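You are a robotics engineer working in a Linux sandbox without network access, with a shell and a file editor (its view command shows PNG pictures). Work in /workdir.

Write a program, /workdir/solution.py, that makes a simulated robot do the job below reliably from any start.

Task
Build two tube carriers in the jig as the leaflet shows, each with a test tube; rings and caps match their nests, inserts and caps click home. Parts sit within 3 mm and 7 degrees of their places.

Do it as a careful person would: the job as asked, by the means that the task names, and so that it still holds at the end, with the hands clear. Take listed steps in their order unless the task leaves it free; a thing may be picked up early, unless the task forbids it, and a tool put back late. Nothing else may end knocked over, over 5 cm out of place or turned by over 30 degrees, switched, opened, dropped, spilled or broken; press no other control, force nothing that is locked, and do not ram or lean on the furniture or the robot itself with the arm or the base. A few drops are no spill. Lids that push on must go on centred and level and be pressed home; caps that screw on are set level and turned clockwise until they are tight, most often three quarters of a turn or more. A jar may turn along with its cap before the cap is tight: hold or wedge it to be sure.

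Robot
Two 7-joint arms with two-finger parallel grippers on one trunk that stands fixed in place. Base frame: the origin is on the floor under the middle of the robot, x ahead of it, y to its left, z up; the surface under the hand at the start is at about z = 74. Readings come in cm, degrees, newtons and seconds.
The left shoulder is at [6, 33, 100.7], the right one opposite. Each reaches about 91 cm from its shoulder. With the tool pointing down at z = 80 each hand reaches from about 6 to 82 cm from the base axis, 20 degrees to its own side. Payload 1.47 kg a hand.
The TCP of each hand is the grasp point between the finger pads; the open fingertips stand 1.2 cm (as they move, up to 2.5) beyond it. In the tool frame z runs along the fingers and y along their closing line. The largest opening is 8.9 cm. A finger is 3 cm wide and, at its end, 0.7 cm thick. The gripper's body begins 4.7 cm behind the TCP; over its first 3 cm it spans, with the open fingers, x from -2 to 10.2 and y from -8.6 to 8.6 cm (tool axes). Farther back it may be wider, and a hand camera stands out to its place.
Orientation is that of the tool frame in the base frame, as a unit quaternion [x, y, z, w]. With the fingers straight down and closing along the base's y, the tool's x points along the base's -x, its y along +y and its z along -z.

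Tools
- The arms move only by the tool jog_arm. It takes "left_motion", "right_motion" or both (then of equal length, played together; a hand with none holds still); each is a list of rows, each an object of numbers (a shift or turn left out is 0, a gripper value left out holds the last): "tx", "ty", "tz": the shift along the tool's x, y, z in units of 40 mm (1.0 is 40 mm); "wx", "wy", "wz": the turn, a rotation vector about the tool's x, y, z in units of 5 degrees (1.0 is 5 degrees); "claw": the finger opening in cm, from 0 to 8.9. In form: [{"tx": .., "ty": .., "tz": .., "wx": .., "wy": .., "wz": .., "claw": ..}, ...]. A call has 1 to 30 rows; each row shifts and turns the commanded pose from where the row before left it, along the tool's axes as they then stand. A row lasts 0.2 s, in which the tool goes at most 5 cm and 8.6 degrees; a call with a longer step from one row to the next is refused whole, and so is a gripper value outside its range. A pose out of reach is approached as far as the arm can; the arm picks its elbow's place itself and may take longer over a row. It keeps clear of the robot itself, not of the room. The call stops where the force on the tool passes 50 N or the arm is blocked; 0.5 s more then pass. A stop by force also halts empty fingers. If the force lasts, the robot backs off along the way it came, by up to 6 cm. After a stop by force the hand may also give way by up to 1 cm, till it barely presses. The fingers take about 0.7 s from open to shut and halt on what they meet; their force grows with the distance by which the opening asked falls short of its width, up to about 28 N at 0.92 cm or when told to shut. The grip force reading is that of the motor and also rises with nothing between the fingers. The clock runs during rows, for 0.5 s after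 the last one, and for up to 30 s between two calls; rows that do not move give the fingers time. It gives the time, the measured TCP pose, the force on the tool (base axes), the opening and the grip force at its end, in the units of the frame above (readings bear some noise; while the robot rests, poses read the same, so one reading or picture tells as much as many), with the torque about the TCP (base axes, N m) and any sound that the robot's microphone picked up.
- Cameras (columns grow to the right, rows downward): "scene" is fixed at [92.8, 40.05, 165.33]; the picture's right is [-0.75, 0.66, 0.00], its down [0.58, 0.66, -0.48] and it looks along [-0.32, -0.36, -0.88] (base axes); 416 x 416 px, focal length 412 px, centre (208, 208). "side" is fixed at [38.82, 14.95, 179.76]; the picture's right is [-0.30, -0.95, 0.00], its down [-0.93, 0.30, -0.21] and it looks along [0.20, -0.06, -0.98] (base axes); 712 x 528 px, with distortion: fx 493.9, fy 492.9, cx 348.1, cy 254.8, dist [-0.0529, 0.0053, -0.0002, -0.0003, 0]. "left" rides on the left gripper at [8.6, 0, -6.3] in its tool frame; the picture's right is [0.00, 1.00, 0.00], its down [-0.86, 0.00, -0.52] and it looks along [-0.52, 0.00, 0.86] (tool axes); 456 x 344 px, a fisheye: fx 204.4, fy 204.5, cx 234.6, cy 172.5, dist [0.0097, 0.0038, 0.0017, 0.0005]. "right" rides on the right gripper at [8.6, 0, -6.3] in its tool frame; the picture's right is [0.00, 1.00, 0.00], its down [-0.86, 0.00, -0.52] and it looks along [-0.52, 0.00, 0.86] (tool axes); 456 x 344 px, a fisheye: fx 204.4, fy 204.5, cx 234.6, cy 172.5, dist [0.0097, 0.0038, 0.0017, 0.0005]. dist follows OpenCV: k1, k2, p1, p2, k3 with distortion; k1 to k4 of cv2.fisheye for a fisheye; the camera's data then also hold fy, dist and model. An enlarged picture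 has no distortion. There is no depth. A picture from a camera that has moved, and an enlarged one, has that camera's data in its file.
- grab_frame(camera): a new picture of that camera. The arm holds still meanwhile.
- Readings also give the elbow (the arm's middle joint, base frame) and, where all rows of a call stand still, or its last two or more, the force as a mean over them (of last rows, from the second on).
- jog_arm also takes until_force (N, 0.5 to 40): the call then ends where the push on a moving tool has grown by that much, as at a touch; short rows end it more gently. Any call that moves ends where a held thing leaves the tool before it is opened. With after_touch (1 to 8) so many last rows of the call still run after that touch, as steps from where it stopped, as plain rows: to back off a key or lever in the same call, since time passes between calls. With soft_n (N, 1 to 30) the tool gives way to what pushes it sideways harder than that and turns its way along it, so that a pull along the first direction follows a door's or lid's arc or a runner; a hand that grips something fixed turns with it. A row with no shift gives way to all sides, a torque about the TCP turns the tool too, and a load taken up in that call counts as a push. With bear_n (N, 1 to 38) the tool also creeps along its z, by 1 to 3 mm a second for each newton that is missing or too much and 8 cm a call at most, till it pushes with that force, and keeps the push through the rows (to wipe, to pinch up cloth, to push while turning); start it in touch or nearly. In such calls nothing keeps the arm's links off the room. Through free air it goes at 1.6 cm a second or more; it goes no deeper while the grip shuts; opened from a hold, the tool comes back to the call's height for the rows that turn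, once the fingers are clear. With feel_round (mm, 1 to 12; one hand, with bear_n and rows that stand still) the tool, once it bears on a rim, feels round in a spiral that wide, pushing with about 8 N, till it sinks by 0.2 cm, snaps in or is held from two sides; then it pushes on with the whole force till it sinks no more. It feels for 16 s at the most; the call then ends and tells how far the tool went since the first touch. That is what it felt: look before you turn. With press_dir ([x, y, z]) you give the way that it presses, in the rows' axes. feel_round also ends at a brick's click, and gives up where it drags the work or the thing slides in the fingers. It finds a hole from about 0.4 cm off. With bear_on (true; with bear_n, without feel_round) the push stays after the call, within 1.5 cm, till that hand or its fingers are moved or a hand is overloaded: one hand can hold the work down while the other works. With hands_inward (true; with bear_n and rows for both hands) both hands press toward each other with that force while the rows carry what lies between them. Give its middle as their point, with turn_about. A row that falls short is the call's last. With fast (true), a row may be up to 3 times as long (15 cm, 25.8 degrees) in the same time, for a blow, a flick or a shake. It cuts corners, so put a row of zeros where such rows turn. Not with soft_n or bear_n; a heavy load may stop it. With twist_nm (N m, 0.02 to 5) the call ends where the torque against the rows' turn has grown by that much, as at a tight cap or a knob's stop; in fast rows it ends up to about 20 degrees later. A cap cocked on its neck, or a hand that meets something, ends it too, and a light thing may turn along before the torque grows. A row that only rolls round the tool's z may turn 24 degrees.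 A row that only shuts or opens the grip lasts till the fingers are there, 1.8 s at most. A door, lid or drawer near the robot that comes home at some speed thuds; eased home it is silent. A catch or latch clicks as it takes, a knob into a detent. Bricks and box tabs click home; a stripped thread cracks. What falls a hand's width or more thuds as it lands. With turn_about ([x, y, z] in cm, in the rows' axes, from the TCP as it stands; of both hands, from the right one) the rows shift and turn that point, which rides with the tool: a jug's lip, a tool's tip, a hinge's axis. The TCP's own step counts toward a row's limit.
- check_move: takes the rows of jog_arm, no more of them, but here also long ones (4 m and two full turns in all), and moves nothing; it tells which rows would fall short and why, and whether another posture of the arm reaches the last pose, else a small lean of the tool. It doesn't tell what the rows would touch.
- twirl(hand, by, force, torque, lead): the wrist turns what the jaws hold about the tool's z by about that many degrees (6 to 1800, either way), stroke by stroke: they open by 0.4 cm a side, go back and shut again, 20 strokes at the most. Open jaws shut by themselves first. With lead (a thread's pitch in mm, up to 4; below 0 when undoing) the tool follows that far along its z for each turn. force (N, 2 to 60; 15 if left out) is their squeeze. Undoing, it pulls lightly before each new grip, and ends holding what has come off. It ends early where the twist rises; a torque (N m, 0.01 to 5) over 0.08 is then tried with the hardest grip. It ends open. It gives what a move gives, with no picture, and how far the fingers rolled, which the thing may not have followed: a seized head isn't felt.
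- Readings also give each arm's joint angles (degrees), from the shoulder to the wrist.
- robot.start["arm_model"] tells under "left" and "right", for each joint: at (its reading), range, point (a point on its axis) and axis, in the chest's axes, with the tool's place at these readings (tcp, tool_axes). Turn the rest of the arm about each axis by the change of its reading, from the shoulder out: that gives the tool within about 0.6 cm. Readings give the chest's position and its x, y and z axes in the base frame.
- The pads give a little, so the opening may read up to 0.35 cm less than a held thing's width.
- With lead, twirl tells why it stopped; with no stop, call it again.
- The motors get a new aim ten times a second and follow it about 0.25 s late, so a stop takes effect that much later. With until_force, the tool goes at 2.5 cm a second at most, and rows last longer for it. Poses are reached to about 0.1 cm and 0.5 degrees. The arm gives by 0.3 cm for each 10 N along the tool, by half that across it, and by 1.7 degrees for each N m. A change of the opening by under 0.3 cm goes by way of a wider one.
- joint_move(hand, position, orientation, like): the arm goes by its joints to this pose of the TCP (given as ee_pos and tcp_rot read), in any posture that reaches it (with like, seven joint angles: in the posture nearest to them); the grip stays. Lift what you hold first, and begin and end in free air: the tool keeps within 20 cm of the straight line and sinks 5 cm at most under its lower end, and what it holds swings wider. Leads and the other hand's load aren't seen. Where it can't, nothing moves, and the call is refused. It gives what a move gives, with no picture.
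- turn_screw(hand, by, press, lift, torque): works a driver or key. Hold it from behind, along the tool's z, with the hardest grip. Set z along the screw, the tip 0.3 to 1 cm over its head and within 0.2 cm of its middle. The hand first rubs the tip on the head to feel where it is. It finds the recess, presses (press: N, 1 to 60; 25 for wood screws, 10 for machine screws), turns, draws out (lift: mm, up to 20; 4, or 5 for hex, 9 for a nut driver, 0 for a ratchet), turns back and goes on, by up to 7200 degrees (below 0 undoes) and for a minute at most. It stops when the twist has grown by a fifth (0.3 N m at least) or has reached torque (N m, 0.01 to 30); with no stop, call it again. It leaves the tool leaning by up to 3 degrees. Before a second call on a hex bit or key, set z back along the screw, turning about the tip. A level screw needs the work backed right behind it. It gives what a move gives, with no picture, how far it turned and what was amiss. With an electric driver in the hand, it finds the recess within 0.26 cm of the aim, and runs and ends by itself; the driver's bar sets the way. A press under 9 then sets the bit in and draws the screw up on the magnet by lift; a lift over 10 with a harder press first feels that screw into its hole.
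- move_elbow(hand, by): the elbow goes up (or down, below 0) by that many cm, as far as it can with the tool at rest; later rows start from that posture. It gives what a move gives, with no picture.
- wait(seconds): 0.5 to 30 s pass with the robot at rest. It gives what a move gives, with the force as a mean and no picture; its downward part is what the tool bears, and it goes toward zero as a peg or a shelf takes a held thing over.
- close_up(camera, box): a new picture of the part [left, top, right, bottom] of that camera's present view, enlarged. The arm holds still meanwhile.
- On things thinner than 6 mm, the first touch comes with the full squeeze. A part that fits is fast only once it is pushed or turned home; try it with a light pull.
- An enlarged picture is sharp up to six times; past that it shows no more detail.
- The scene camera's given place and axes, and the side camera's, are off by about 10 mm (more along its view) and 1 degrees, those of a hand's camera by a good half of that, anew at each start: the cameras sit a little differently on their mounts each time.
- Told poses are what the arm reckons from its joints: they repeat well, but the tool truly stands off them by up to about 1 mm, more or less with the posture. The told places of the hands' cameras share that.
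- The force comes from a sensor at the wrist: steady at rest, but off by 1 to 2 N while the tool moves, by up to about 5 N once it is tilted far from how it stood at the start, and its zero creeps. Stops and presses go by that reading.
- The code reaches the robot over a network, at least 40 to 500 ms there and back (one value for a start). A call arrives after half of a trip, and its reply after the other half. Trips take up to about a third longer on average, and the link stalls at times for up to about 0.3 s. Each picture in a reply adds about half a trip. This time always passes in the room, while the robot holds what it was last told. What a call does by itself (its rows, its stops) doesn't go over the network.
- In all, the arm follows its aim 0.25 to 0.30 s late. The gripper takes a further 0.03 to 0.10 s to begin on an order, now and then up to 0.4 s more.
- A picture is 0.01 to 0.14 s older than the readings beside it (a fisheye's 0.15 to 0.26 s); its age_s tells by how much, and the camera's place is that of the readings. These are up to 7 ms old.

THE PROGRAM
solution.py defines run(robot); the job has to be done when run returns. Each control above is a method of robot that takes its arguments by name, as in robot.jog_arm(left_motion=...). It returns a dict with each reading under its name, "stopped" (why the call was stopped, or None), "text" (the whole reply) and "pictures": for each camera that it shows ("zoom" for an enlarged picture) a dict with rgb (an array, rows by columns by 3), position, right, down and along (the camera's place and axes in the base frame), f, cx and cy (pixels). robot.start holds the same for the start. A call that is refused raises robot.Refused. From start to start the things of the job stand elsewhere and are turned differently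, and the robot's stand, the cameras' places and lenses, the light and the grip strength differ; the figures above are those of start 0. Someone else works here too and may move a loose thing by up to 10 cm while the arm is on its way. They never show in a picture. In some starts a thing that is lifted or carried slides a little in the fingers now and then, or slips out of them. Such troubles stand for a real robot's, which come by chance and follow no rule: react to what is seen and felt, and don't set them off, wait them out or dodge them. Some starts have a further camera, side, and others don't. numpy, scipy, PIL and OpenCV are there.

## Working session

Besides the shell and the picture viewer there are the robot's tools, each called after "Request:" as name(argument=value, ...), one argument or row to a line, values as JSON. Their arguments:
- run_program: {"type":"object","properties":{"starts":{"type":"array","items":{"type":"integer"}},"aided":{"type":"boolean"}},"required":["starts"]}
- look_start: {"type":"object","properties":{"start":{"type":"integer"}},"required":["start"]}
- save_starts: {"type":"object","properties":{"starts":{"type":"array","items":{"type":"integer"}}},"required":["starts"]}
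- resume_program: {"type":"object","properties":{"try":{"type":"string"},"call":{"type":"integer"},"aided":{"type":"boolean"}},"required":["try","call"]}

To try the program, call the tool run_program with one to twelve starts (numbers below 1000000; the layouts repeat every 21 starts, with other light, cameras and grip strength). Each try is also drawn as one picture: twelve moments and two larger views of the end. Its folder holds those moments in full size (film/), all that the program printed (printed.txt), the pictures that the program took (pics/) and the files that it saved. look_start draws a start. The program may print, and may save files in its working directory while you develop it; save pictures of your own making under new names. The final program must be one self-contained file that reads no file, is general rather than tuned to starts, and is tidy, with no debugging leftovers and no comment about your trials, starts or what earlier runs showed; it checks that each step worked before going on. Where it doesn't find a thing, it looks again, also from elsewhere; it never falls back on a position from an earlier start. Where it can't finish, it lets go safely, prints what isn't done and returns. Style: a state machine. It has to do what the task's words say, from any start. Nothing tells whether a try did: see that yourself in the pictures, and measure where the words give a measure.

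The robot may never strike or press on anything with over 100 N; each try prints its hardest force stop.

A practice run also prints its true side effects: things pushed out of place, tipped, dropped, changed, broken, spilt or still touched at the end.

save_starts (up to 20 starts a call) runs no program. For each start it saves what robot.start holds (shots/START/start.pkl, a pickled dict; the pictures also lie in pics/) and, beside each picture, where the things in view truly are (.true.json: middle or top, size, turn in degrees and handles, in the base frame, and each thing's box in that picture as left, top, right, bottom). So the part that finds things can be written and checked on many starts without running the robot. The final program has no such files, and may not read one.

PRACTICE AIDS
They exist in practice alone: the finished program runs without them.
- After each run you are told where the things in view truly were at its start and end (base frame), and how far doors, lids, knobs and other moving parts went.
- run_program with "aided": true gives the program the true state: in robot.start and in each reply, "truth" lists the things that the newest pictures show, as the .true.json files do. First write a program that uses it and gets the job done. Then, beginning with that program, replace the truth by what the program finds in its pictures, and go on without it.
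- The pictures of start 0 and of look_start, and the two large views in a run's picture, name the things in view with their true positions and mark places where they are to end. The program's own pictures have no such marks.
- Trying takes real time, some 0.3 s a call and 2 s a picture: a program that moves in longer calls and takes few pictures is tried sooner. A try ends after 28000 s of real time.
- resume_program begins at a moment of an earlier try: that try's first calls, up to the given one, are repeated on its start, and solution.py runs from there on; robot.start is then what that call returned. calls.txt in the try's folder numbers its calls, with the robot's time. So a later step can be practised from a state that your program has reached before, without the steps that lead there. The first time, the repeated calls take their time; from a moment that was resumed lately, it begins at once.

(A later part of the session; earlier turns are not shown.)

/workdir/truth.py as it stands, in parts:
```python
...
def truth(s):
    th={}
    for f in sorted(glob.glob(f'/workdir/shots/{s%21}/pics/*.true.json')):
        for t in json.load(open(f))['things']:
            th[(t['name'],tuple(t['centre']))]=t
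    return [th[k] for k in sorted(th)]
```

View /workdir/v/a.png

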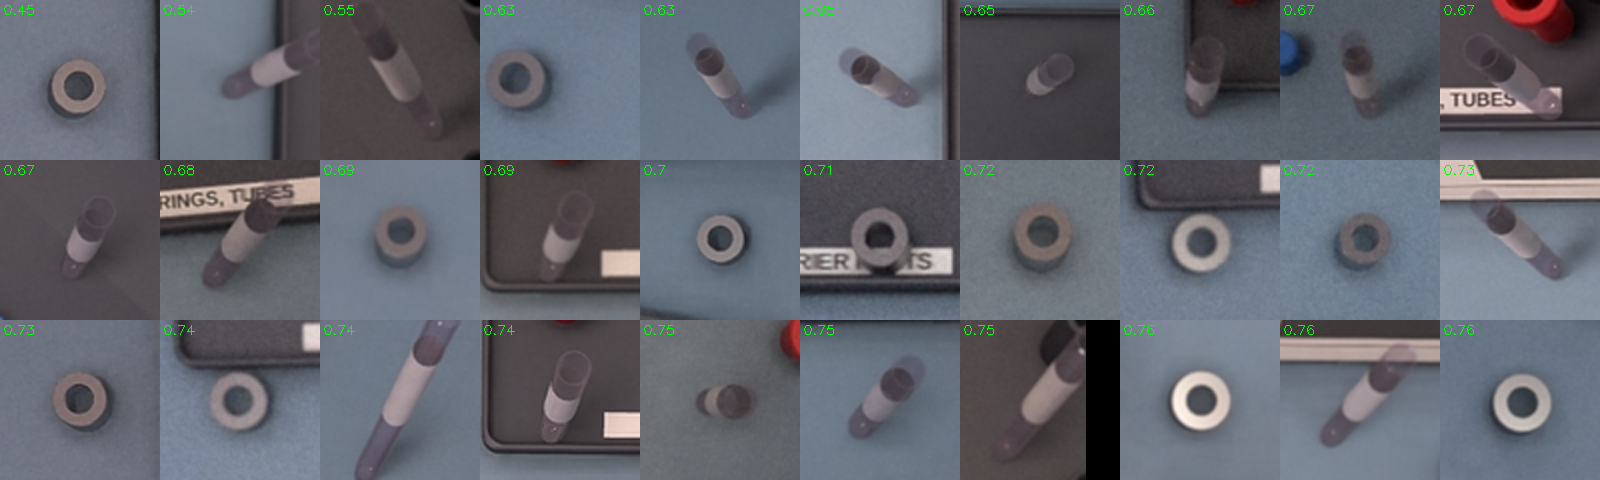

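```bash
cd /workdir && ls && wc -l src/*.py && cat src/10_head.py src/20_shape.py src/25_parts.py
```

```text
calib2.pkl
calib2.py
calib3.py
calib_shapes.py
dev.py
e1.py
e2.py
e3.py
e4.py
e5.py
lib0.py
mont.py
pics
runs
sdata.py
shots
solution.py
src
start0
t.py
tool_list.py
truth.py
v
   49 src/10_head.py
  143 src/20_shape.py
   52 src/25_parts.py
  183 src/30_view.py
  211 src/40_hand.py
  638 total
"""Builds two tube carriers in the jig.

Every part is a solid of revolution, so its pose is a point (the middle of its underside) and an axis.
The hand cameras find the parts by fitting such models to the edges in their pictures.
A state machine then fetches the parts in the leaflet's order, seats each one and checks it.
Lengths are in cm, forces in N and angles in degrees.
"""
import itertools
from dataclasses import dataclass, field

import cv2
import numpy as np
from scipy.optimize import least_squares
from scipy.spatial.transform import Rotation

UP = np.array([0.0, 0.0, 1.0])


def unit(v):
    v = np.asarray(v, float)
    return v / np.maximum(np.linalg.norm(v, axis=-1, keepdims=True), 1e-9)


def level(heading):
    """The horizontal unit vector with this heading."""
    return np.array([np.cos(np.radians(heading)), np.sin(np.radians(heading)), 0.0])


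def heading_of(v):
    return np.degrees(np.arctan2(v[1], v[0]))


def angle_between(a, b):
    return np.degrees(np.arccos(np.clip(unit(a) @ unit(b), -1, 1)))


def wrap(angle):
    return (angle + 180) % 360 - 180


def frame_about(axis, toward):
    """Columns x, y, z with z along the axis and x as near to `toward` as it can be."""
    x = toward - axis * (toward @ axis)
    if np.linalg.norm(x) < 1e-6:
        x = np.cross(axis, [0.6, 0.8, 0.1])
    x = unit(x)
    return np.column_stack([x, np.cross(axis, x), axis])


# ---------------------------------------------------------------- shapes

class Shape:
    """A solid of revolution. Its profile lists (radius, height), anticlockwise round the material."""

    CELL = 0.01

    def __init__(self, profile, opaque=None, round_end=0.0):
        self.profile = np.array(profile, float)
        self.radius, self.height = self.profile.max(0)
        self.round_end = round_end
        self.clear = opaque is not None
        self.opaque = np.array(opaque if self.clear else profile, float)
        section = np.zeros((int(self.height / self.CELL) + 9, int(self.radius / self.CELL) + 9), np.uint8)
        cv2.fillPoly(section, [np.round(self.opaque / self.CELL).astype(np.int32) + [0, 4]], 1)
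        section[:4] = 0
        self.section = cv2.erode(section, np.ones((4, 4), np.uint8), borderType=cv2.BORDER_REPLICATE) > 0

    def hides(self, points, eye):
        """Which lines from the points to the eye pass through the material (all in the shape's frame)."""
        way = unit(eye - points)
        middle = np.array([0, 0, self.height / 2])
        reach = np.hypot(self.radius, self.height / 2)
        nearest = ((middle - points) * way).sum(1)
        steps = np.maximum(nearest - reach, 0.03)[:, None] + np.arange(0, 2 * reach, 0.05)
        x, y, z = (points[:, None, k] + steps * way[:, None, k] for k in range(3))
        rows = np.clip((z / self.CELL + 4.5).astype(int), 0, self.section.shape[0] - 1)
        columns = np.minimum((np.hypot(x, y) / self.CELL + 0.5).astype(int), self.section.shape[1] - 1)
        return self.section[rows, columns].any(1)

    def edges(self, eye, spacing):
        """Points, tangents and weights of the edges seen from the eye, which lies in the x-z plane."""
        a, b = self.profile, np.roll(self.profile, -1, 0)
        normals = unit(np.column_stack([b[:, 1] - a[:, 1], a[:, 0] - b[:, 0]]))
        found = []
        for i, (r, z) in enumerate(a):
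            before, after = normals[i - 1], normals[i]
            if r > 0 and z > self.round_end - 1e-6 and (z > self.round_end or not self.round_end):
                count = max(10, int(2 * np.pi * r / spacing))
                turn = (np.arange(count) + 0.5) * 2 * np.pi / count
                c, s = np.cos(turn), np.sin(turn)
                facing = [n[0] * (eye[0] * c - r) + n[1] * (eye[2] - z) > 0 for n in (before, after)]
                outer = before[0] * after[1] - before[1] * after[0] > 0
                weight = np.where(facing[0] != facing[1], 1.0 if outer else 0.0, 0.4 * facing[0])
                if self.clear:
                    weight = np.full(count, 1.0 if np.isclose(self.opaque[:, 1], z).any() else 0.4)
                found.append(np.column_stack([r * c, r * s, np.full(count, z), -s, c, 0 * c, weight]))
            length = np.linalg.norm(b[i] - a[i])
            if after[0] > 0.5 and length > 0.25 and eye[0] > 1e-3:
                c = (r - after[1] * (eye[2] - z) / after[0]) / eye[0]
                if abs(c) < 0.98:
                    count = max(1, int(length / spacing))
                    along = a[i] + np.outer((np.arange(count) + 0.5) / count, b[i] - a[i])
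                    slope = unit(b[i] - a[i])
                    for s in (np.sqrt(1 - c * c), -np.sqrt(1 - c * c)):
                        rest = np.tile([slope[0] * c, slope[0] * s, slope[1], 1.0], (count, 1))
                        found.append(np.column_stack([along[:, 0] * c, along[:, 0] * s, along[:, 1], rest]))
        if self.round_end:
            found.append(self._round_outline(eye, spacing))
        found = np.vstack(found)
        found = found[found[:, 6] > 0]
        found = found[~self.hides(found[:, :3], eye)]
        return found[:, :3], found[:, 3:6], found[:, 6]

    def _round_outline(self, eye, spacing):
        r = self.round_end
        middle = np.array([0, 0, r])
        x, y, z = frame_about(unit(eye - middle), UP).T
        sine = r / np.linalg.norm(eye - middle)
        turn = np.arange(0, 2 * np.pi, min(spacing / r, 0.6))[:, None]
        points = middle + r * (sine * z + np.sqrt(1 - sine ** 2) * (np.cos(turn) * x + np.sin(turn) * y))
        outline = np.column_stack([points, np.cos(turn) * y - np.sin(turn) * x, np.full(len(turn), 0.7)])
        return outline[points[:, 2] < r]

    def faces(self, eye, spacing):
        """Points on the opaque surface that the eye sees."""
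        found = []
        for a, b in zip(self.opaque, np.roll(self.opaque, -1, 0)):
            length = np.linalg.norm(b - a)
            if length < 0.08 or max(a[0], b[0]) == 0:
                continue
            normal = np.array([b[1] - a[1], a[0] - b[0]]) / length
            count = max(1, int(length / spacing))
            for r, z in a + np.outer((np.arange(count) + 0.5) / count, b - a):
                turn = np.linspace(0, 2 * np.pi, max(6, int(2 * np.pi * r / spacing)), endpoint=False)
                points = np.column_stack([r * np.cos(turn), r * np.sin(turn), np.full(len(turn), z)])
                outward = np.column_stack([normal[0] * np.cos(turn), normal[0] * np.sin(turn), 0 * turn + normal[1]])
                found.append(points[(unit(eye - points) * outward).sum(1) > 0.25])
        found = np.vstack(found)
        return found[~self.hides(found, eye)]


@dataclass
class Solid:
    """A shape at a pose: `base` is the middle of its underside, `axis` points to its top."""

    shape: Shape
    base: np.ndarray
    axis: np.ndarray = field(default_factory=UP.copy)

    def at(self, height):
        return self.base + height * self.axis

    @property
    def middle(self):
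        return self.at(self.shape.height / 2)

    def moved(self, shift):
        return Solid(self.shape, self.base + shift, self.axis)

    def hides(self, points, eye):
        frame = frame_about(self.axis, eye - self.base)
        return self.shape.hides((points - self.base) @ frame, (eye - self.base) @ frame)

    def edges(self, eye, spacing):
        frame = frame_about(self.axis, eye - self.base)
        points, tangents, weights = self.shape.edges((eye - self.base) @ frame, spacing)
        return self.base + points @ frame.T, tangents @ frame.T, weights

    def faces(self, eye, spacing):
        frame = frame_about(self.axis, eye - self.base)
        return self.base + self.shape.faces((eye - self.base) @ frame, spacing) @ frame.T


@dataclass
class Block:
    """A box with the corners `low` and `high` in the frame that `origin` and `axes` give."""

    origin: np.ndarray
    axes: np.ndarray
    low: np.ndarray
    high: np.ndarray

    def hides(self, points, eye):
        start, way = (points - self.origin) @ self.axes, (eye - points) @ self.axes + 1e-9
        one, other = (self.low - start) / way, (self.high - start) / way
        enter, leave = np.minimum(one, other).max(1), np.maximum(one, other).min(1)
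        return (enter < leave) & (leave > 0) & (enter < 1)

    def corners(self):
        return self.origin + np.array(list(itertools.product(*zip(self.low, self.high)))) @ self.axes.T


# ---------------------------------------------------------------- the kit

TABLE = 74.0
TRAY_FLOOR, TRAY_RIM, TRAY_SIZE = 0.4, 1.0, (21.0, 19.0)
JIG_TOP, JIG_SIZE, NEST_GAP = 1.7, (16.0, 8.0), 8.0
NEST = Shape([(1.91, 0), (2.345, 0), (2.345, 0.39), (2.012, 0.39), (1.91, 0.275)])
HOLDER = Shape([(0.72, 0), (1.0, 0), (1.0, 2.4), (0.72, 2.4)])


@dataclass
class Kind:
    """One sort of part. Heights count from its underside."""

    name: str
    shape: Shape
    colours: tuple       # the colours that it comes in
    grip: float          # the height at which the pads take it
    depth: float         # how far the fingertips reach below that
    width: float         # its thickness there
    lean: float          # the most that the tool may lean while seating it
    seat: float          # its height over the nest's floor when seated
    entry: float         # how far above the seat it first meets the stack
    guide: str           # the part that it fits onto
    clicks: bool = False
    symmetric: bool = False


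KINDS = {kind.name: kind for kind in [
    Kind("foot", Shape([(0, 0), (1.872, 0), (1.872, 0.3), (1.715, 0.3), (1.715, 0.6), (1.872, 0.6), (1.872, 0.9),
                        (0.6, 0.9), (0.6, 1.58), (0.478, 1.7), (0, 1.7)]),
         ("white",), 1.33, 0.31, 1.2, 16, 0.0, 0.4, "nest"),
    Kind("ballast ring", Shape([(0.69, 0), (1.2, 0), (1.24, 0.04), (1.24, 0.75), (1.2, 0.79), (0.69, 0.79),
                                (0.638, 0.74), (0.638, 0.05)]),
         ("steel",), 0.45, 0.33, 2.48, 16, 0.9, 0.8, "foot", symmetric=True),
    Kind("body", Shape([(1.384, 0), (1.634, 0), (1.634, 3.43), (1.484, 3.58), (1.055, 3.58), (0.955, 3.433),
                        (0.955, 0.83), (1.279, 0.83), (1.279, 0.154)]),
         ("white",), 2.6, 0.8, 3.2, 25, 0.9, 0.8, "ballast ring"),
    Kind("marker ring", Shape([(1.743, 0), (1.835, 0), (1.877, 0.042), (1.877, 1.056), (1.835, 1.098),
                               (1.743, 1.098), (1.701, 1.056), (1.701, 0.042)]),
         ("yellow", "blue"), 0.6, 0.42, 3.76, 16, 0.9, 3.6, "body", symmetric=True),
    Kind("insert", Shape([(0, 0), (0.817, 0), (0.917, 0.147), (0.917, 2.8), (1.334, 2.8), (1.334, 3.43), (1.263, 3.5),
                          (0.855, 3.5), (0.695, 3.265), (0.695, 0.3), (0, 0.3)]),
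         ("red",), 3.18, 0.28, 2.65, 12, 1.7, 2.8, "body", clicks=True),
    Kind("tube", Shape([(0, 0), (0.45, 0.19), (0.638, 0.638), (0.638, 3.343), (0.638, 5.98), (0.638, 7.5), (0, 7.5)],
                       opaque=[(0.57, 3.343), (0.638, 3.343), (0.638, 5.98), (0.57, 5.98)], round_end=0.638),
         ("white",), 6.75, 0.7, 1.27, 25, 2.0, 3.2, "insert"),
    Kind("cap", Shape([(0.735, 0), (0.846, 0), (0.846, 1.395), (0.705, 1.546), (0, 1.546), (0, 1.42), (0.677, 1.42),
                       (0.677, 0.1)]),
         ("yellow", "blue"), 0.85, 0.55, 1.68, 12, 8.1, 1.4, "tube", clicks=True),
]}
```

```bash
cd /workdir && cat src/30_view.py src/40_hand.py
```

```text
# ---------------------------------------------------------------- pictures

class View:
    """One picture of a hand camera, with the camera's pose corrected by its mount's error."""

    def __init__(self, picture, mount=np.zeros(6), blockers=()):
        self.rgb = np.asarray(picture["rgb"])
        self.size = np.array(self.rgb.shape[1::-1])
        self.told_eye = np.array(picture["position"], float)
        told = np.column_stack([picture["right"], picture["down"], picture["along"]])
        self.told_axes = Rotation.from_matrix(told).as_matrix()
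        self.focal = np.array([picture["f"], picture.get("fy", picture["f"])], float)
        self.centre = np.array([picture["cx"], picture["cy"]], float) - 0.5
        self.bend = np.array(picture["dist"], float) if picture.get("model") == "fisheye" else None
        self.blockers = list(blockers)
        self.correct(mount)
        self.smooth = cv2.GaussianBlur(np.sqrt(self.rgb.astype(np.float32) + 8), (0, 0), 0.8)
        self._slopes = {}

    def correct(self, mount):
        self.eye = self.told_eye + self.told_axes @ mount[:3]
        self.axes = self.told_axes @ Rotation.from_rotvec(mount[3:]).as_matrix()

    def _bent(self, angle):
        return angle * (1 + sum(k * angle ** (2 * i + 2) for i, k in enumerate(self.bend)))

    def project(self, points):
        p = (points - self.eye) @ self.axes
        if self.bend is None:
            return self.centre + self.focal * p[..., :2] / np.maximum(p[..., 2:], 1e-3)
        off = np.maximum(np.linalg.norm(p[..., :2], axis=-1, keepdims=True), 1e-9)
        return self.centre + self.focal * p[..., :2] / off * self._bent(np.arctan2(off, p[..., 2:]))

    def rays(self, pixels):
        p = (np.asarray(pixels, float) - self.centre) / self.focal
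        if self.bend is None:
            return unit(np.concatenate([p, np.ones_like(p[..., :1])], -1)) @ self.axes.T
        off = np.maximum(np.linalg.norm(p, axis=-1, keepdims=True), 1e-9)
        angle = off
        for _ in range(5):
            angle = angle * off / self._bent(angle)
        return np.concatenate([p / off * np.sin(angle), np.cos(angle)], -1) @ self.axes.T

    def on_level(self, pixels, height):
        """Where the pixels' rays meet the horizontal plane at this height."""
        rays = self.rays(pixels)
        return self.eye + rays * (height - self.eye[2]) / np.minimum(rays[..., 2:], -1e-3)

    def pixel_size(self, point):
        """The length that one pixel covers at the point."""
        across = frame_about(unit(point - self.eye), self.axes[:, 0]).T[:2] * 0.1
        return 0.1 / np.linalg.norm(self.project(point + across) - self.project(point), axis=1).mean()

    def shows(self, points, blockers=(), margin=3):
        pixels = self.project(points)
        shown = ((pixels >= margin) & (pixels <= self.size - 1 - margin)).all(-1)
        for blocker in [*self.blockers, *blockers]:
            shown &= ~blocker.hides(points, self.eye)
        return shown

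    def sample(self, image, pixels):
        pixels = np.asarray(pixels, np.float32)
        grid = pixels if pixels.ndim == 3 else pixels[None]
        values = cv2.remap(image, grid, None, cv2.INTER_LINEAR, borderMode=cv2.BORDER_REPLICATE)
        return values if pixels.ndim == 3 else values[0]

    def slopes(self, shrink):
        """Edge directions as double-angle vectors of length 0 to 1, and the slope of the picture's grain."""
        if shrink not in self._slopes:
            image = self.smooth
            if shrink > 1:
                image = image[:len(image) // shrink * shrink, :image.shape[1] // shrink * shrink]
                image = cv2.resize(image, None, fx=1 / shrink, fy=1 / shrink, interpolation=cv2.INTER_AREA)
                image = cv2.GaussianBlur(image, (0, 0), 0.7)
            gx, gy = cv2.Scharr(image, -1, 1, 0) / 32, cv2.Scharr(image, -1, 0, 1) / 32
            xx, yy, xy = (gx * gx).sum(2), (gy * gy).sum(2), (gx * gy).sum(2)
            power = xx + yy + 1e-9
            grain = max(float(np.sqrt(np.percentile(power[power > 1e-6], 40))), 0.02)
            strength = np.sqrt(power) / (np.sqrt(power) + 4 * grain) / power
            self._slopes[shrink] = np.dstack([(xx - yy) * strength, 2 * xy * strength]), grain
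        return self._slopes[shrink]


@dataclass
class Fit:
    """A solid as fitted to a picture. `quality` is the share of its edges in view that the picture bears out."""

    solid: Solid
    quality: float
    in_view: float
    information: np.ndarray


def outline(view, solid, blockers=(), pitch=4.0):
    """The solid's edge points that the view shows, their normals in the picture, their weights and their share."""
    points, tangents, weights = solid.edges(view.eye, pitch * view.pixel_size(solid.middle))
    shown = view.shows(points, blockers)
    share = weights[shown].sum() / max(weights.sum(), 1e-9)
    points, tangents, weights = points[shown], tangents[shown], weights[shown]
    along = view.project(points + 0.01 * tangents) - view.project(points)
    length = np.linalg.norm(along, axis=1)
    weights = weights * np.minimum(length / 0.01 * view.pixel_size(solid.middle), 1)
    return points, unit(along[:, ::-1] * [1, -1]), weights, share


def slide(view, solid, reach, blockers=(), peaks=1, level_only=True):
    """Slides the solid's outline over the picture by up to `reach` and returns (score, solid) at the best matches."""
    pixel = view.pixel_size(solid.middle)
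    shrink = int(np.clip(0.03 / pixel + 0.5, 1, 3))
    points, normals, weights, _ = outline(view, solid, blockers, 2.5 * shrink)
    if len(points) < 8:
        return []
    slopes, _ = view.slopes(shrink)
    span = int(reach / pixel / shrink) + 1
    padded = cv2.copyMakeBorder(slopes, *[span + 1] * 4, cv2.BORDER_CONSTANT)
    cells = np.round((view.project(points) + 0.5) / shrink - 0.5).astype(int)
    corner = cells.min(0)
    pattern = np.zeros((*(cells.max(0) - corner + 1)[::-1], 2), np.float32)
    double = np.column_stack([normals[:, 0] ** 2 - normals[:, 1] ** 2, 2 * normals.prod(1)])
    np.add.at(pattern, tuple((cells - corner).T[::-1]), double * weights[:, None] / weights.sum())
    (x, y), (rows, columns) = corner + 1, pattern.shape[:2]
    scores = cv2.matchTemplate(padded[y:y + rows + 2 * span, x:x + columns + 2 * span], pattern, cv2.TM_CCORR)
    found = []
    for _ in range(peaks):
        _, score, _, best = cv2.minMaxLoc(scores)
        cv2.circle(scores, best, 3, -1.0, -1)
        pixels = view.project(solid.middle) + (np.array(best) - span) * shrink
        if level_only:
            middle = view.on_level(pixels, solid.middle[2])
        else:
            middle = view.eye + view.rays(pixels) * np.linalg.norm(solid.middle - view.eye)
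        found.append((score, solid.moved(middle - solid.middle)))
    return found


def nearest_edges(view, pixels, normals, width):
    """For each pixel, how far along its normal the best edge lies, and how sure that is (0 to 1)."""
    span = int(2.2 * width) + 2
    steps = np.arange(-span, span + 1)
    lines = pixels[:, None] + steps[None, :, None] * normals[:, None]
    along = normals[:, None, ::-1] * [1.2, -1.2]
    colours = sum(view.sample(view.smooth, lines + side * along) for side in (-1, 0, 1)) / 3
    slope = np.linalg.norm(colours[:, 2:] - colours[:, :-2], axis=2) / 2
    left, middle, right = slope[:, :-2], slope[:, 1:-1], slope[:, 2:]
    offsets = steps[2:-2] + np.clip(0.5 * (right - left) / np.maximum(2 * middle - left - right, 1e-6), -0.5, 0.5)
    grain = view.slopes(1)[1]
    sure = np.where((middle >= left) & (middle > right), middle ** 2 / (middle ** 2 + (2.2 * grain) ** 2), 0)
    best = (sure * np.sqrt(middle) * np.exp(-0.5 * (offsets / width) ** 2)).argmax(1)[:, None]
    return np.take_along_axis(offsets, best, 1)[:, 0], np.take_along_axis(sure, best, 1)[:, 0]


def refine(view, solid, spread, blockers=(), axes=np.eye(3), expected=None, widths=(3, 2.2, 1.6, 1.2, 1.0, 1.0)):
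    """Fits the solid to the edges near its outline.

    `spread` tells how far it may be from `expected`: three shifts along and three turns about `axes`.
    """
    expected = expected or solid
    prior = 1 / (np.array(spread, float) * ([1] * 3 + [np.pi / 180] * 3) + 1e-6) ** 2
    pixel = view.pixel_size(solid.middle)
    pitch = float(np.clip(0.05 / pixel, 1.5, 4))
    for turn, width in enumerate(widths):
        if turn % 3 == 0:
            points, normals, weights, share = outline(view, solid, blockers, pitch)
            if len(points) < 8:
                return Fit(solid, 0.0, 0.0, np.eye(3))
        pixels = view.project(points)
        offsets, sure = nearest_edges(view, pixels, normals, width)
        pull = np.column_stack([((view.project(points + 0.01 * e) - pixels) * normals).sum(1) / 0.01 for e in np.eye(3)])
        rates = np.hstack([pull @ axes, np.cross(points - solid.middle, pull) @ axes])
        strayed = np.concatenate([(solid.middle - expected.middle) @ axes, np.cross(expected.axis, solid.axis) @ axes])
        step = np.zeros(6)
        for _ in range(3):
            trust = weights * sure / (1 + ((offsets - rates @ step) / (0.7 * width)) ** 2) ** 2
            trust = trust * min(1.0, 40 / max(trust.sum(), 1e-9))
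            information = rates.T @ (rates * trust[:, None])
            step = np.linalg.solve(information + np.diag(prior), rates.T @ (trust * offsets) - prior * strayed)
        rotation, middle = Rotation.from_rotvec(axes @ step[3:]), solid.middle
        points = middle + axes @ step[:3] + rotation.apply(points - middle)
        solid = Solid(solid.shape, middle + axes @ step[:3] + rotation.apply(solid.base - middle), rotation.apply(solid.axis))
    borne = sure * np.exp(-0.5 * ((offsets - rates @ step) / 0.9) ** 2)
    return Fit(solid, float(weights @ borne / weights.sum()), float(share), axes @ information[:3, :3] @ axes.T)


# ---------------------------------------------------------------- hands

PAD = 1.5            # half the width of a finger


def tip_depth(opening):
    """How far the fingertips stand beyond the TCP at this opening."""
    return float(np.interp(opening, [0, 2, 3, 4, 5, 7, 8.9], [2.5, 2.55, 2.53, 2.45, 2.33, 1.9, 1.25]))


def finger_boxes(opening):
    tip, half = tip_depth(opening), opening / 2
    knuckle = 5.3 + 0.4 * opening
    one_side = [([-PAD, half, tip - 4.2], [PAD, half + 0.7, tip]),
                ([-PAD, half, -4.7], [PAD, half + 1.5, tip - 1.0]),
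                ([-1.3, half, -8.5], [1.3, (half + knuckle) / 2 + 0.9, tip - 4.6]),
                ([-1.3, half, -8.5], [1.3, knuckle, tip - 5.6])]
    mirrored = [([a[0], -b[1], a[2]], [b[0], -a[1], b[2]]) for a, b in one_side]
    return np.array(one_side + mirrored)


def hand_boxes(opening):
    """Boxes round the fingers, the gripper's body, the camera with its boom and the wrist, in the tool's frame."""
    rest = [([-2.9, -5.3, -10], [2.9, 5.3, -4.4]), ([-6.1, -2.1, -12], [0, 2.1, -7.9]),
            ([7.4, -1.5, -10], [11.0, 1.5, -6.2]), ([2, -0.7, -13], [8, 0.7, -8.2]), ([-5, -5.3, -30], [5, 5.3, -10])]
    return np.concatenate([finger_boxes(opening), np.array(rest, float)])


def tool_axes(heading, tilt):
    """The tool's axes with a level closing line. The camera looks along `heading`; a tilt below 0 raises it."""
    ahead, angle = level(heading), np.radians(tilt)
    z = np.sin(angle) * ahead - np.cos(angle) * UP
    x = -np.cos(angle) * ahead - np.sin(angle) * UP
    return np.column_stack([x, np.cross(z, x), z])


@dataclass
class Pose:
    """A pose of the tool."""

    point: np.ndarray
    heading: float
    tilt: float

    @property
    def axes(self):
        return tool_axes(self.heading, self.tilt)

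    def moved(self, shift):
        return Pose(self.point + shift, self.heading, self.tilt)


def into_tool(solid, point, axes):
    return Solid(solid.shape, (solid.base - point) @ axes, solid.axis @ axes)


def out_of_tool(solid, point, axes):
    return Solid(solid.shape, point + axes @ solid.base, axes @ solid.axis)


class Link:
    """The connection to the robot and its newest readings."""

    def __init__(self, robot):
        self.robot, self.readings = robot, robot.start

    def jog(self, **arguments):
        self.readings = self.robot.jog_arm(**arguments)
        return self.readings


class Hand:
    """One arm with its gripper and camera."""

    MAX_TWIST = 145

    def __init__(self, link, side):
        self.link, self.side = link, side
        self.sign = 1 if side == "left" else -1
        start = link.robot.start
        model = start["arm_model"][side]
        joints, tcp = np.array(model["point"]), np.array(model["tcp"])
        tool_z = np.array(model["tool_axes"])[2]
        self.shoulder = np.array(start["chest position"]) + joints[1]
        self.span = np.linalg.norm(joints[3] - joints[1]) + np.linalg.norm(joints[5] - joints[3])
        self.wrist_back = (tcp - joints[5]) @ tool_z
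        self.wrist_aside = np.linalg.norm(np.cross(tcp - joints[5], tool_z))
        self.roll_sign = -np.sign(np.array(model["axis"][6]) @ tool_z)
        self.lens = View(start["pictures"][side])
        self.lens_mount = ((self.lens.told_eye - self.point) @ self.axes, self.axes.T @ self.lens.told_axes)
        self.mount = np.zeros(6)

    def read(self, name):
        return self.link.readings[f"{self.side}_{name}"]

    @property
    def point(self):
        return np.array(self.read("ee_pos"), float)

    @property
    def axes(self):
        return Rotation.from_quat(self.read("tcp_rot")).as_matrix()

    @property
    def opening(self):
        return float(self.read("width"))

    @property
    def force(self):
        return np.array(self.read("contact_force"), float)

    @property
    def pose(self):
        x, y, z = self.axes.T
        return Pose(self.point, heading_of(y) - 90, np.degrees(np.arctan2(-x[2], -z[2])))

    def bearing(self, point):
        return heading_of(point - self.shoulder)

    def twist(self, pose):
        """About the angle of the wrist's last joint in this pose: 0 with the camera on the far side."""
        return wrap(pose.heading - self.bearing(pose.point) - 180)

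    def slack(self, pose):
        """How much farther the arm could stretch in this pose."""
        z = pose.axes[:, 2]
        to_wrist = pose.point - self.wrist_back * z - self.shoulder
        along = to_wrist @ z
        return self.span - np.hypot(along, np.linalg.norm(to_wrist - along * z) - self.wrist_aside)

    def route(self, goal, start=None):
        """Poses on the way to the goal, with the wrist turning within its range and the arm within its reach."""
        if start is None:
            start = self.pose
            joint = self.roll_sign * self.read("joint angles")[6]
            twist = joint + wrap(self.twist(start) - joint)
        else:
            twist = self.twist(start)
        first = twist + self.bearing(start.point) + 180
        last = self.twist(goal) + self.bearing(goal.point) + 180
        rows = max(np.linalg.norm(goal.point - start.point) / 4.2, np.hypot(last - first, goal.tilt - start.tilt) / 7.8)
        poses = []
        for share in ramp(rows):
            pose = Pose(start.point + share * (goal.point - start.point), first + share * (last - first),
                        start.tilt + share * (goal.tilt - start.tilt))
            short = min(self.slack(start), self.slack(goal), 1.0) - self.slack(pose)
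            poses.append(pose.moved(-max(short, 0) * level(self.bearing(pose.point))))
        return poses

    def rows(self, poses, opening=None):
        """The rows of jog_arm that lead from the present pose through these poses."""
        point, axes, rows = self.point, self.axes, []
        for pose in poses:
            turn = Rotation.from_matrix(axes.T @ pose.axes).as_rotvec()
            shift = pose.point - point
            count = int(max(np.linalg.norm(shift) / 4.9, np.degrees(np.linalg.norm(turn)) / 8.5)) + 1
            for _ in range(count):
                values = [*(shift / count @ axes / 4), *(np.degrees(turn) / count / 5)]
                rows.append(dict(zip(("tx", "ty", "tz", "wx", "wy", "wz"), map(float, values))))
                axes = axes @ Rotation.from_rotvec(turn / count).as_matrix()
            point = pose.point
        if opening is not None:
            rows[0]["claw"] = float(np.clip(opening, 0, 8.9))
        return rows

    def follow(self, poses, opening=None, **limits):
        """Moves through the poses. Tells whether it got through without a stop."""
        rows = self.rows(poses, opening)
        for first in range(0, len(rows), 30):
            if self.link.jog(**{f"{self.side}_motion": rows[first:first + 30]}, **limits)["stopped"]:
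                return False
        return True

    def grip(self, opening):
        self.link.jog(**{f"{self.side}_motion": [{"claw": float(np.clip(opening, 0, 8.9))}]})

    def fingers(self):
        margin = np.array([0.1, 0.03, 0.1])
        return [Block(self.point, self.axes, low - margin, high + margin) for low, high in finger_boxes(self.opening + 0.1)]

    def look(self, points=None):
        """A new picture: the camera's whole view, or the part of it round the points, enlarged."""
        if points is None:
            picture = self.link.robot.grab_frame(camera=self.side)["pictures"][self.side]
        else:
            self.lens.told_eye = self.point + self.axes @ self.lens_mount[0]
            self.lens.told_axes = self.axes @ self.lens_mount[1]
            self.lens.correct(self.mount)
            pixels = np.clip(self.lens.project(np.asarray(points)), 0, self.lens.size - 1)
            half = np.maximum((pixels.max(0) - pixels.min(0)) / 2, 36)
            middle = np.clip((pixels.max(0) + pixels.min(0)) / 2, half, self.lens.size - half)
            box = [int(v) for v in np.concatenate([middle - half, middle + half])]
            picture = self.link.robot.close_up(camera=self.side, box=box)["pictures"]["zoom"]
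        return View(picture, self.mount, self.fingers())


def ramp(rows):
    """Shares of the way, row by row, for a move of `rows` rows at full speed that starts and ends gently."""
    count = int(np.ceil(rows))
    speeds = np.ones(1) if rows < 0.35 else np.array([0.45, *[1.0] * max(count - 1, 0), 0.55])
    return np.cumsum(speeds) / speeds.sum()


def straight(start, goal, step):
    """Poses along a straight line, about `step` apart."""
    turn = wrap(goal.heading - start.heading)
    return [Pose(start.point + share * (goal.point - start.point), start.heading + share * turn,
                 start.tilt + share * (goal.tilt - start.tilt))
            for share in ramp(np.linalg.norm(goal.point - start.point) / step)]
```

```bash
cd /workdir && cat e5.py dev.py mont.py truth.py sdata.py; cat calib3.py; ls runs runs/007_start11 | head -80
```

```text
import pickle
def run(robot):
    link=Link(robot);L,R=Hand(link,'left'),Hand(link,'right')
    0 and print(L.span,L.wrist_back,L.wrist_aside,L.roll_sign,R.roll_sign)
    def both(gs):
        rr=[h.rows(h.route(g)) for h,g in zip((L,R),gs)];n=max(map(len,rr));rr=[r+[{}]*(n-len(r)) for r in rr]
        for i in range(0,n,30): link.jog(left_motion=rr[0][i:i+30],right_motion=rr[1][i:i+30])
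        0 and print([(h.point-g.point).round(2).tolist() for h,g in zip((L,R),gs)],link.readings['t'],link.readings['stopped'])
    views=[]
    for cx,yl,yr,x0,x1 in [(38,42,-14,30,64),(58,42,-14,59,94),(58,14,-42,59,94),(38,14,-42,30,64)]:
        both([Pose(np.array([cx-4.1,y,101.]),180,-31) for y in(yl,yr)])
        for h,y in((L,yl),(R,yr)):
            pts=[[x,y+d,74] for x in(x0,(x0+x1)/2,x1) for d in(-18,0,18)]
            v=h.look(pts)
import glob,pickle,json,os,time
exec(''.join(open(f).read() for f in sorted(glob.glob('/workdir/src/*.py'))))
from mont import mont
def draw(view,solids,blockers=(),k=2,crop=None,gamma=0.7):
    im=((view.rgb[:,:,::-1]/255.)**gamma*255).astype(np.uint8); im=cv2.resize(im,None,fx=k,fy=k,interpolation=cv2.INTER_CUBIC)
    al=[]
    for s in solids:
        p,n,w,_=outline(view,s,[b for b in blockers if b is not s],7/k*2)
        for q,ww in zip((view.project(p)+.5)*k-.5,w):
            cv2.circle(im,tuple(int(x) for x in np.round(q*16)),14,(0,255,0) if ww>.45 else (255,255,0),-1,cv2.LINE_AA,4); al.append(q)
    if crop and al:
        al=np.array(al);c=(al.min(0)+al.max(0))/2;h=(al.max(0)-al.min(0)).max()/2*crop
        x0,y0=np.maximum(c-h,0).astype(int);x1,y1=(c+h).astype(int);im=im[y0:y1,x0:x1]
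    return im
import sys,cv2,numpy as np
def mont(ims,out='v/a.png',cols=4,size=400,labels=None):
    t=[]
    for i,im in enumerate(ims):
        name=None
        if isinstance(im,str): name=im.split('/')[-1][:-4]; im=cv2.imread(im)
        if labels: name=labels[i]
        k=size/max(im.shape[:2]); im=cv2.resize(im,None,fx=k,fy=k,interpolation=cv2.INTER_AREA if k<1 else cv2.INTER_CUBIC)
        if name: cv2.putText(im,str(name),(3,14),0,0.45,(0,255,0),1)
        t.append(im)
    H=max(i.shape[0] for i in t)
    u=[]
    for im in t:
        c=np.zeros((H,size,3),np.uint8); c[:im.shape[0],:im.shape[1]]=im[:,:size]; u.append(c)
    while len(u)%cols: u.append(np.zeros_like(u[0]))
    cv2.imwrite(out,np.vstack([np.hstack(u[i:i+cols]) for i in range(0,len(u),cols)]))
if __name__=='__main__': mont(sys.argv[3:],cols=int(sys.argv[1]),size=int(sys.argv[2]))
import json,glob,pickle,numpy as np
def truth(s):
    th={}
    for f in sorted(glob.glob(f'/workdir/shots/{s%21}/pics/*.true.json')):
        for t in json.load(open(f))['things']:
            th[(t['name'],tuple(t['centre']))]=t
    return [th[k] for k in sorted(th)]
from dev import *
from truth import truth
NAME={'ballast ring':'ballast ring','carrier body':'body','carrier foot':'foot','carrier insert':'insert','empty test tube':'tube','marker ring':'marker ring','test tube cap':'cap'}
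def load(f,**k):
    p=json.load(open(f[:-4]+'.json'));p['rgb']=cv2.imread(f)[:,:,::-1];return View(p,**k)
RUNS=sorted(glob.glob('runs/007_*')+glob.glob('runs/008_*'))
def tiles(r): return [load(f) for f in sorted(glob.glob(r+'/pics/*zoom.png'))[:8]]
def parts(r): return [(NAME[t['name']],np.array([*t['centre'][:2],max(t['foot_top_z'][0],74)]),t['tilt']) for t in truth(int(r.split('start')[1])) if t['name'] in NAME]
from dev import *
P,obs=pickle.load(open('calib2.pkl','rb'))
cams=sorted({o['cam'] for o in obs});objs=sorted({o['obj'] for o in obs});ks=sorted({o['k'] for o in obs})
def unpack(x): return dict(zip(cams,x[:24].reshape(4,6))),dict(zip(ks,x[24:32])),dict(zip(objs,x[32:].reshape(-1,3)))
def loc(o,M,sc):
    m=M[o['cam']];pc=(o['mid']-o['eye'])@o['axes']*(1+sc[o['k']]);Rm=Rotation.from_rotvec(m[3:]).as_matrix()
    p=o['eye']+o['axes']@(m[:3]+Rm@pc);ax=o['axes']@Rm@o['axes'].T@o['axis']
    t,R=o['T'];return (p-t)@R,ax@R
def res(x):
    M,sc,L=unpack(x);r=[]
    for o in obs:
        p,ax=loc(o,M,sc);r+=list((p-L[o['obj']])/(.03 if o['cam']!='9left' else .08))
        if 'held' not in o['obj']: r+=list(ax[:2]/.01); r.append((p[2]-o['h']*(1+sc[o['k']])/2-o['base'][2])/(.06 if o['k']!='nest' else 1))
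    for m in M.values(): r+=list(m/[.5,.5,.5,.01,.01,.01])
    r+=[s/.03 for s in sc.values()]
    return np.array(r)
x=np.zeros(32+3*len(objs));M,sc,L=unpack(x)
for o in obs: L[o['obj']][:]=loc(o,M,sc)[0]
s=least_squares(res,x,loss='soft_l1');M,sc,L=unpack(s.x)
for c in M: print(c,M[c][:3].round(2),np.degrees(M[c][3:]).round(2))
print({k:round(float(v),4) for k,v in sc.items()})
for k in L: print(k,L[k].round(2),[ (loc(o,M,sc)[0]-L[k]).round(2).tolist() for o in obs if o['obj']==k])
runs:
002_start0
003_start0
004_start0
005_start0
006_start9
007_start11
008_start111
008_start134
008_start160
008_start183
008_start204
008_start22
008_start228
008_start44
008_start67
008_start89

runs/007_start11:
calls.txt
film
film.png
pics
printed.txt
solution.py
```

```bash
cd /workdir && ls runs/007_start11/pics; python3 mont.py 4 456 $(ls runs/007_start11/pics/*zoom.png | head -8); python3 -c "
from truth import truth
for t in truth(11): print({k:v for k,v in t.items() if k!='box'})
"
```

```text
000_left.json
000_left.png
000_right.json
000_right.png
000_scene.json
000_scene.png
000_side.json
000_side.png
003_zoom.json
003_zoom.png
004_zoom.json
004_zoom.png
006_zoom.json
006_zoom.png
007_zoom.json
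007_zoom.png
010_zoom.json
010_zoom.png
011_zoom.json
011_zoom.png
013_zoom.json
013_zoom.png
014_zoom.json
014_zoom.png
{'name': 'ballast ring', 'centre': [59.9, 22.5, 74.8], 'size': [2.5, 2.5, 0.8], 'yaw': -11.0, 'tilt': 0, 'foot_top_z': [74.4, 75.2]}
{'name': 'ballast ring', 'centre': [76.7, -3.0, 74.4], 'size': [2.5, 2.5, 0.8], 'yaw': -164.0, 'tilt': 0, 'foot_top_z': [74.0, 74.8]}
{'name': 'carrier body', 'centre': [52.7, 15.6, 75.8], 'size': [3.3, 3.3, 3.6], 'yaw': 17.0, 'tilt': 0, 'foot_top_z': [74.0, 77.6]}
{'name': 'carrier body', 'centre': [84.5, 35.3, 75.8], 'size': [3.3, 3.3, 3.6], 'yaw': -125.0, 'tilt': 0, 'foot_top_z': [74.0, 77.6]}
{'name': 'carrier foot', 'centre': [69.5, 18.7, 75.3], 'size': [3.8, 3.8, 1.8], 'yaw': 32.0, 'tilt': 0, 'foot_top_z': [74.4, 76.2]}
{'name': 'carrier foot', 'centre': [72.4, 45.1, 74.9], 'size': [3.8, 3.8, 1.8], 'yaw': -81.0, 'tilt': 0, 'foot_top_z': [74.0, 75.8]}
{'name': 'carrier insert', 'centre': [46.7, -20.0, 75.8], 'size': [2.7, 2.6, 3.5], 'yaw': -92.0, 'tilt': 0, 'foot_top_z': [74.0, 77.5]}
{'name': 'carrier insert', 'centre': [70.4, -13.0, 76.2], 'size': [2.7, 2.6, 3.5], 'yaw': 26.0, 'tilt': 0, 'foot_top_z': [74.4, 77.9]}
{'name': 'carrier jig', 'centre': [67.5, 2.0, 75.0], 'size': [16.0, 8.0, 2.1], 'yaw': -90.0, 'tilt': 0, 'foot_top_z': [74.0, 76.1]}
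{'name': 'empty test tube', 'centre': [50.5, 1.6, 77.8], 'size': [1.3, 1.3, 7.5], 'yaw': -92.0, 'tilt': 0, 'foot_top_z': [74.0, 81.5]}
{'name': 'empty test tube', 'centre': [90.1, -30.2, 77.8], 'size': [1.3, 1.3, 7.5], 'yaw': 151.0, 'tilt': 0, 'foot_top_z': [74.0, 81.5]}
{'name': 'marker ring', 'centre': [47.4, -13.2, 74.5], 'size': [3.8, 3.8, 1.1], 'yaw': -95.0, 'tilt': 0, 'foot_top_z': [74.0, 75.1]}
{'name': 'marker ring', 'centre': [60.3, -18.8, 74.9], 'size': [3.8, 3.8, 1.1], 'yaw': 162.0, 'tilt': 0, 'foot_top_z': [74.4, 75.5]}
{'name': 'ring and tube tray', 'centre': [67.5, -20.5, 75.4], 'size': [21.0, 19.0, 2.8], 'yaw': -90.0, 'tilt': 0, 'foot_top_z': [74.0, 76.8]}
{'name': 'test tube cap', 'centre': [62.0, -8.6, 74.8], 'size': [1.8, 1.8, 1.6], 'yaw': 153.0, 'tilt': 0, 'foot_top_z': [74.0, 75.5]}
{'name': 'test tube cap', 'centre': [63.5, -34.6, 74.8], 'size': [1.8, 1.8, 1.6], 'yaw': 40.0, 'tilt': 0, 'foot_top_z': [74.0, 75.5]}
```

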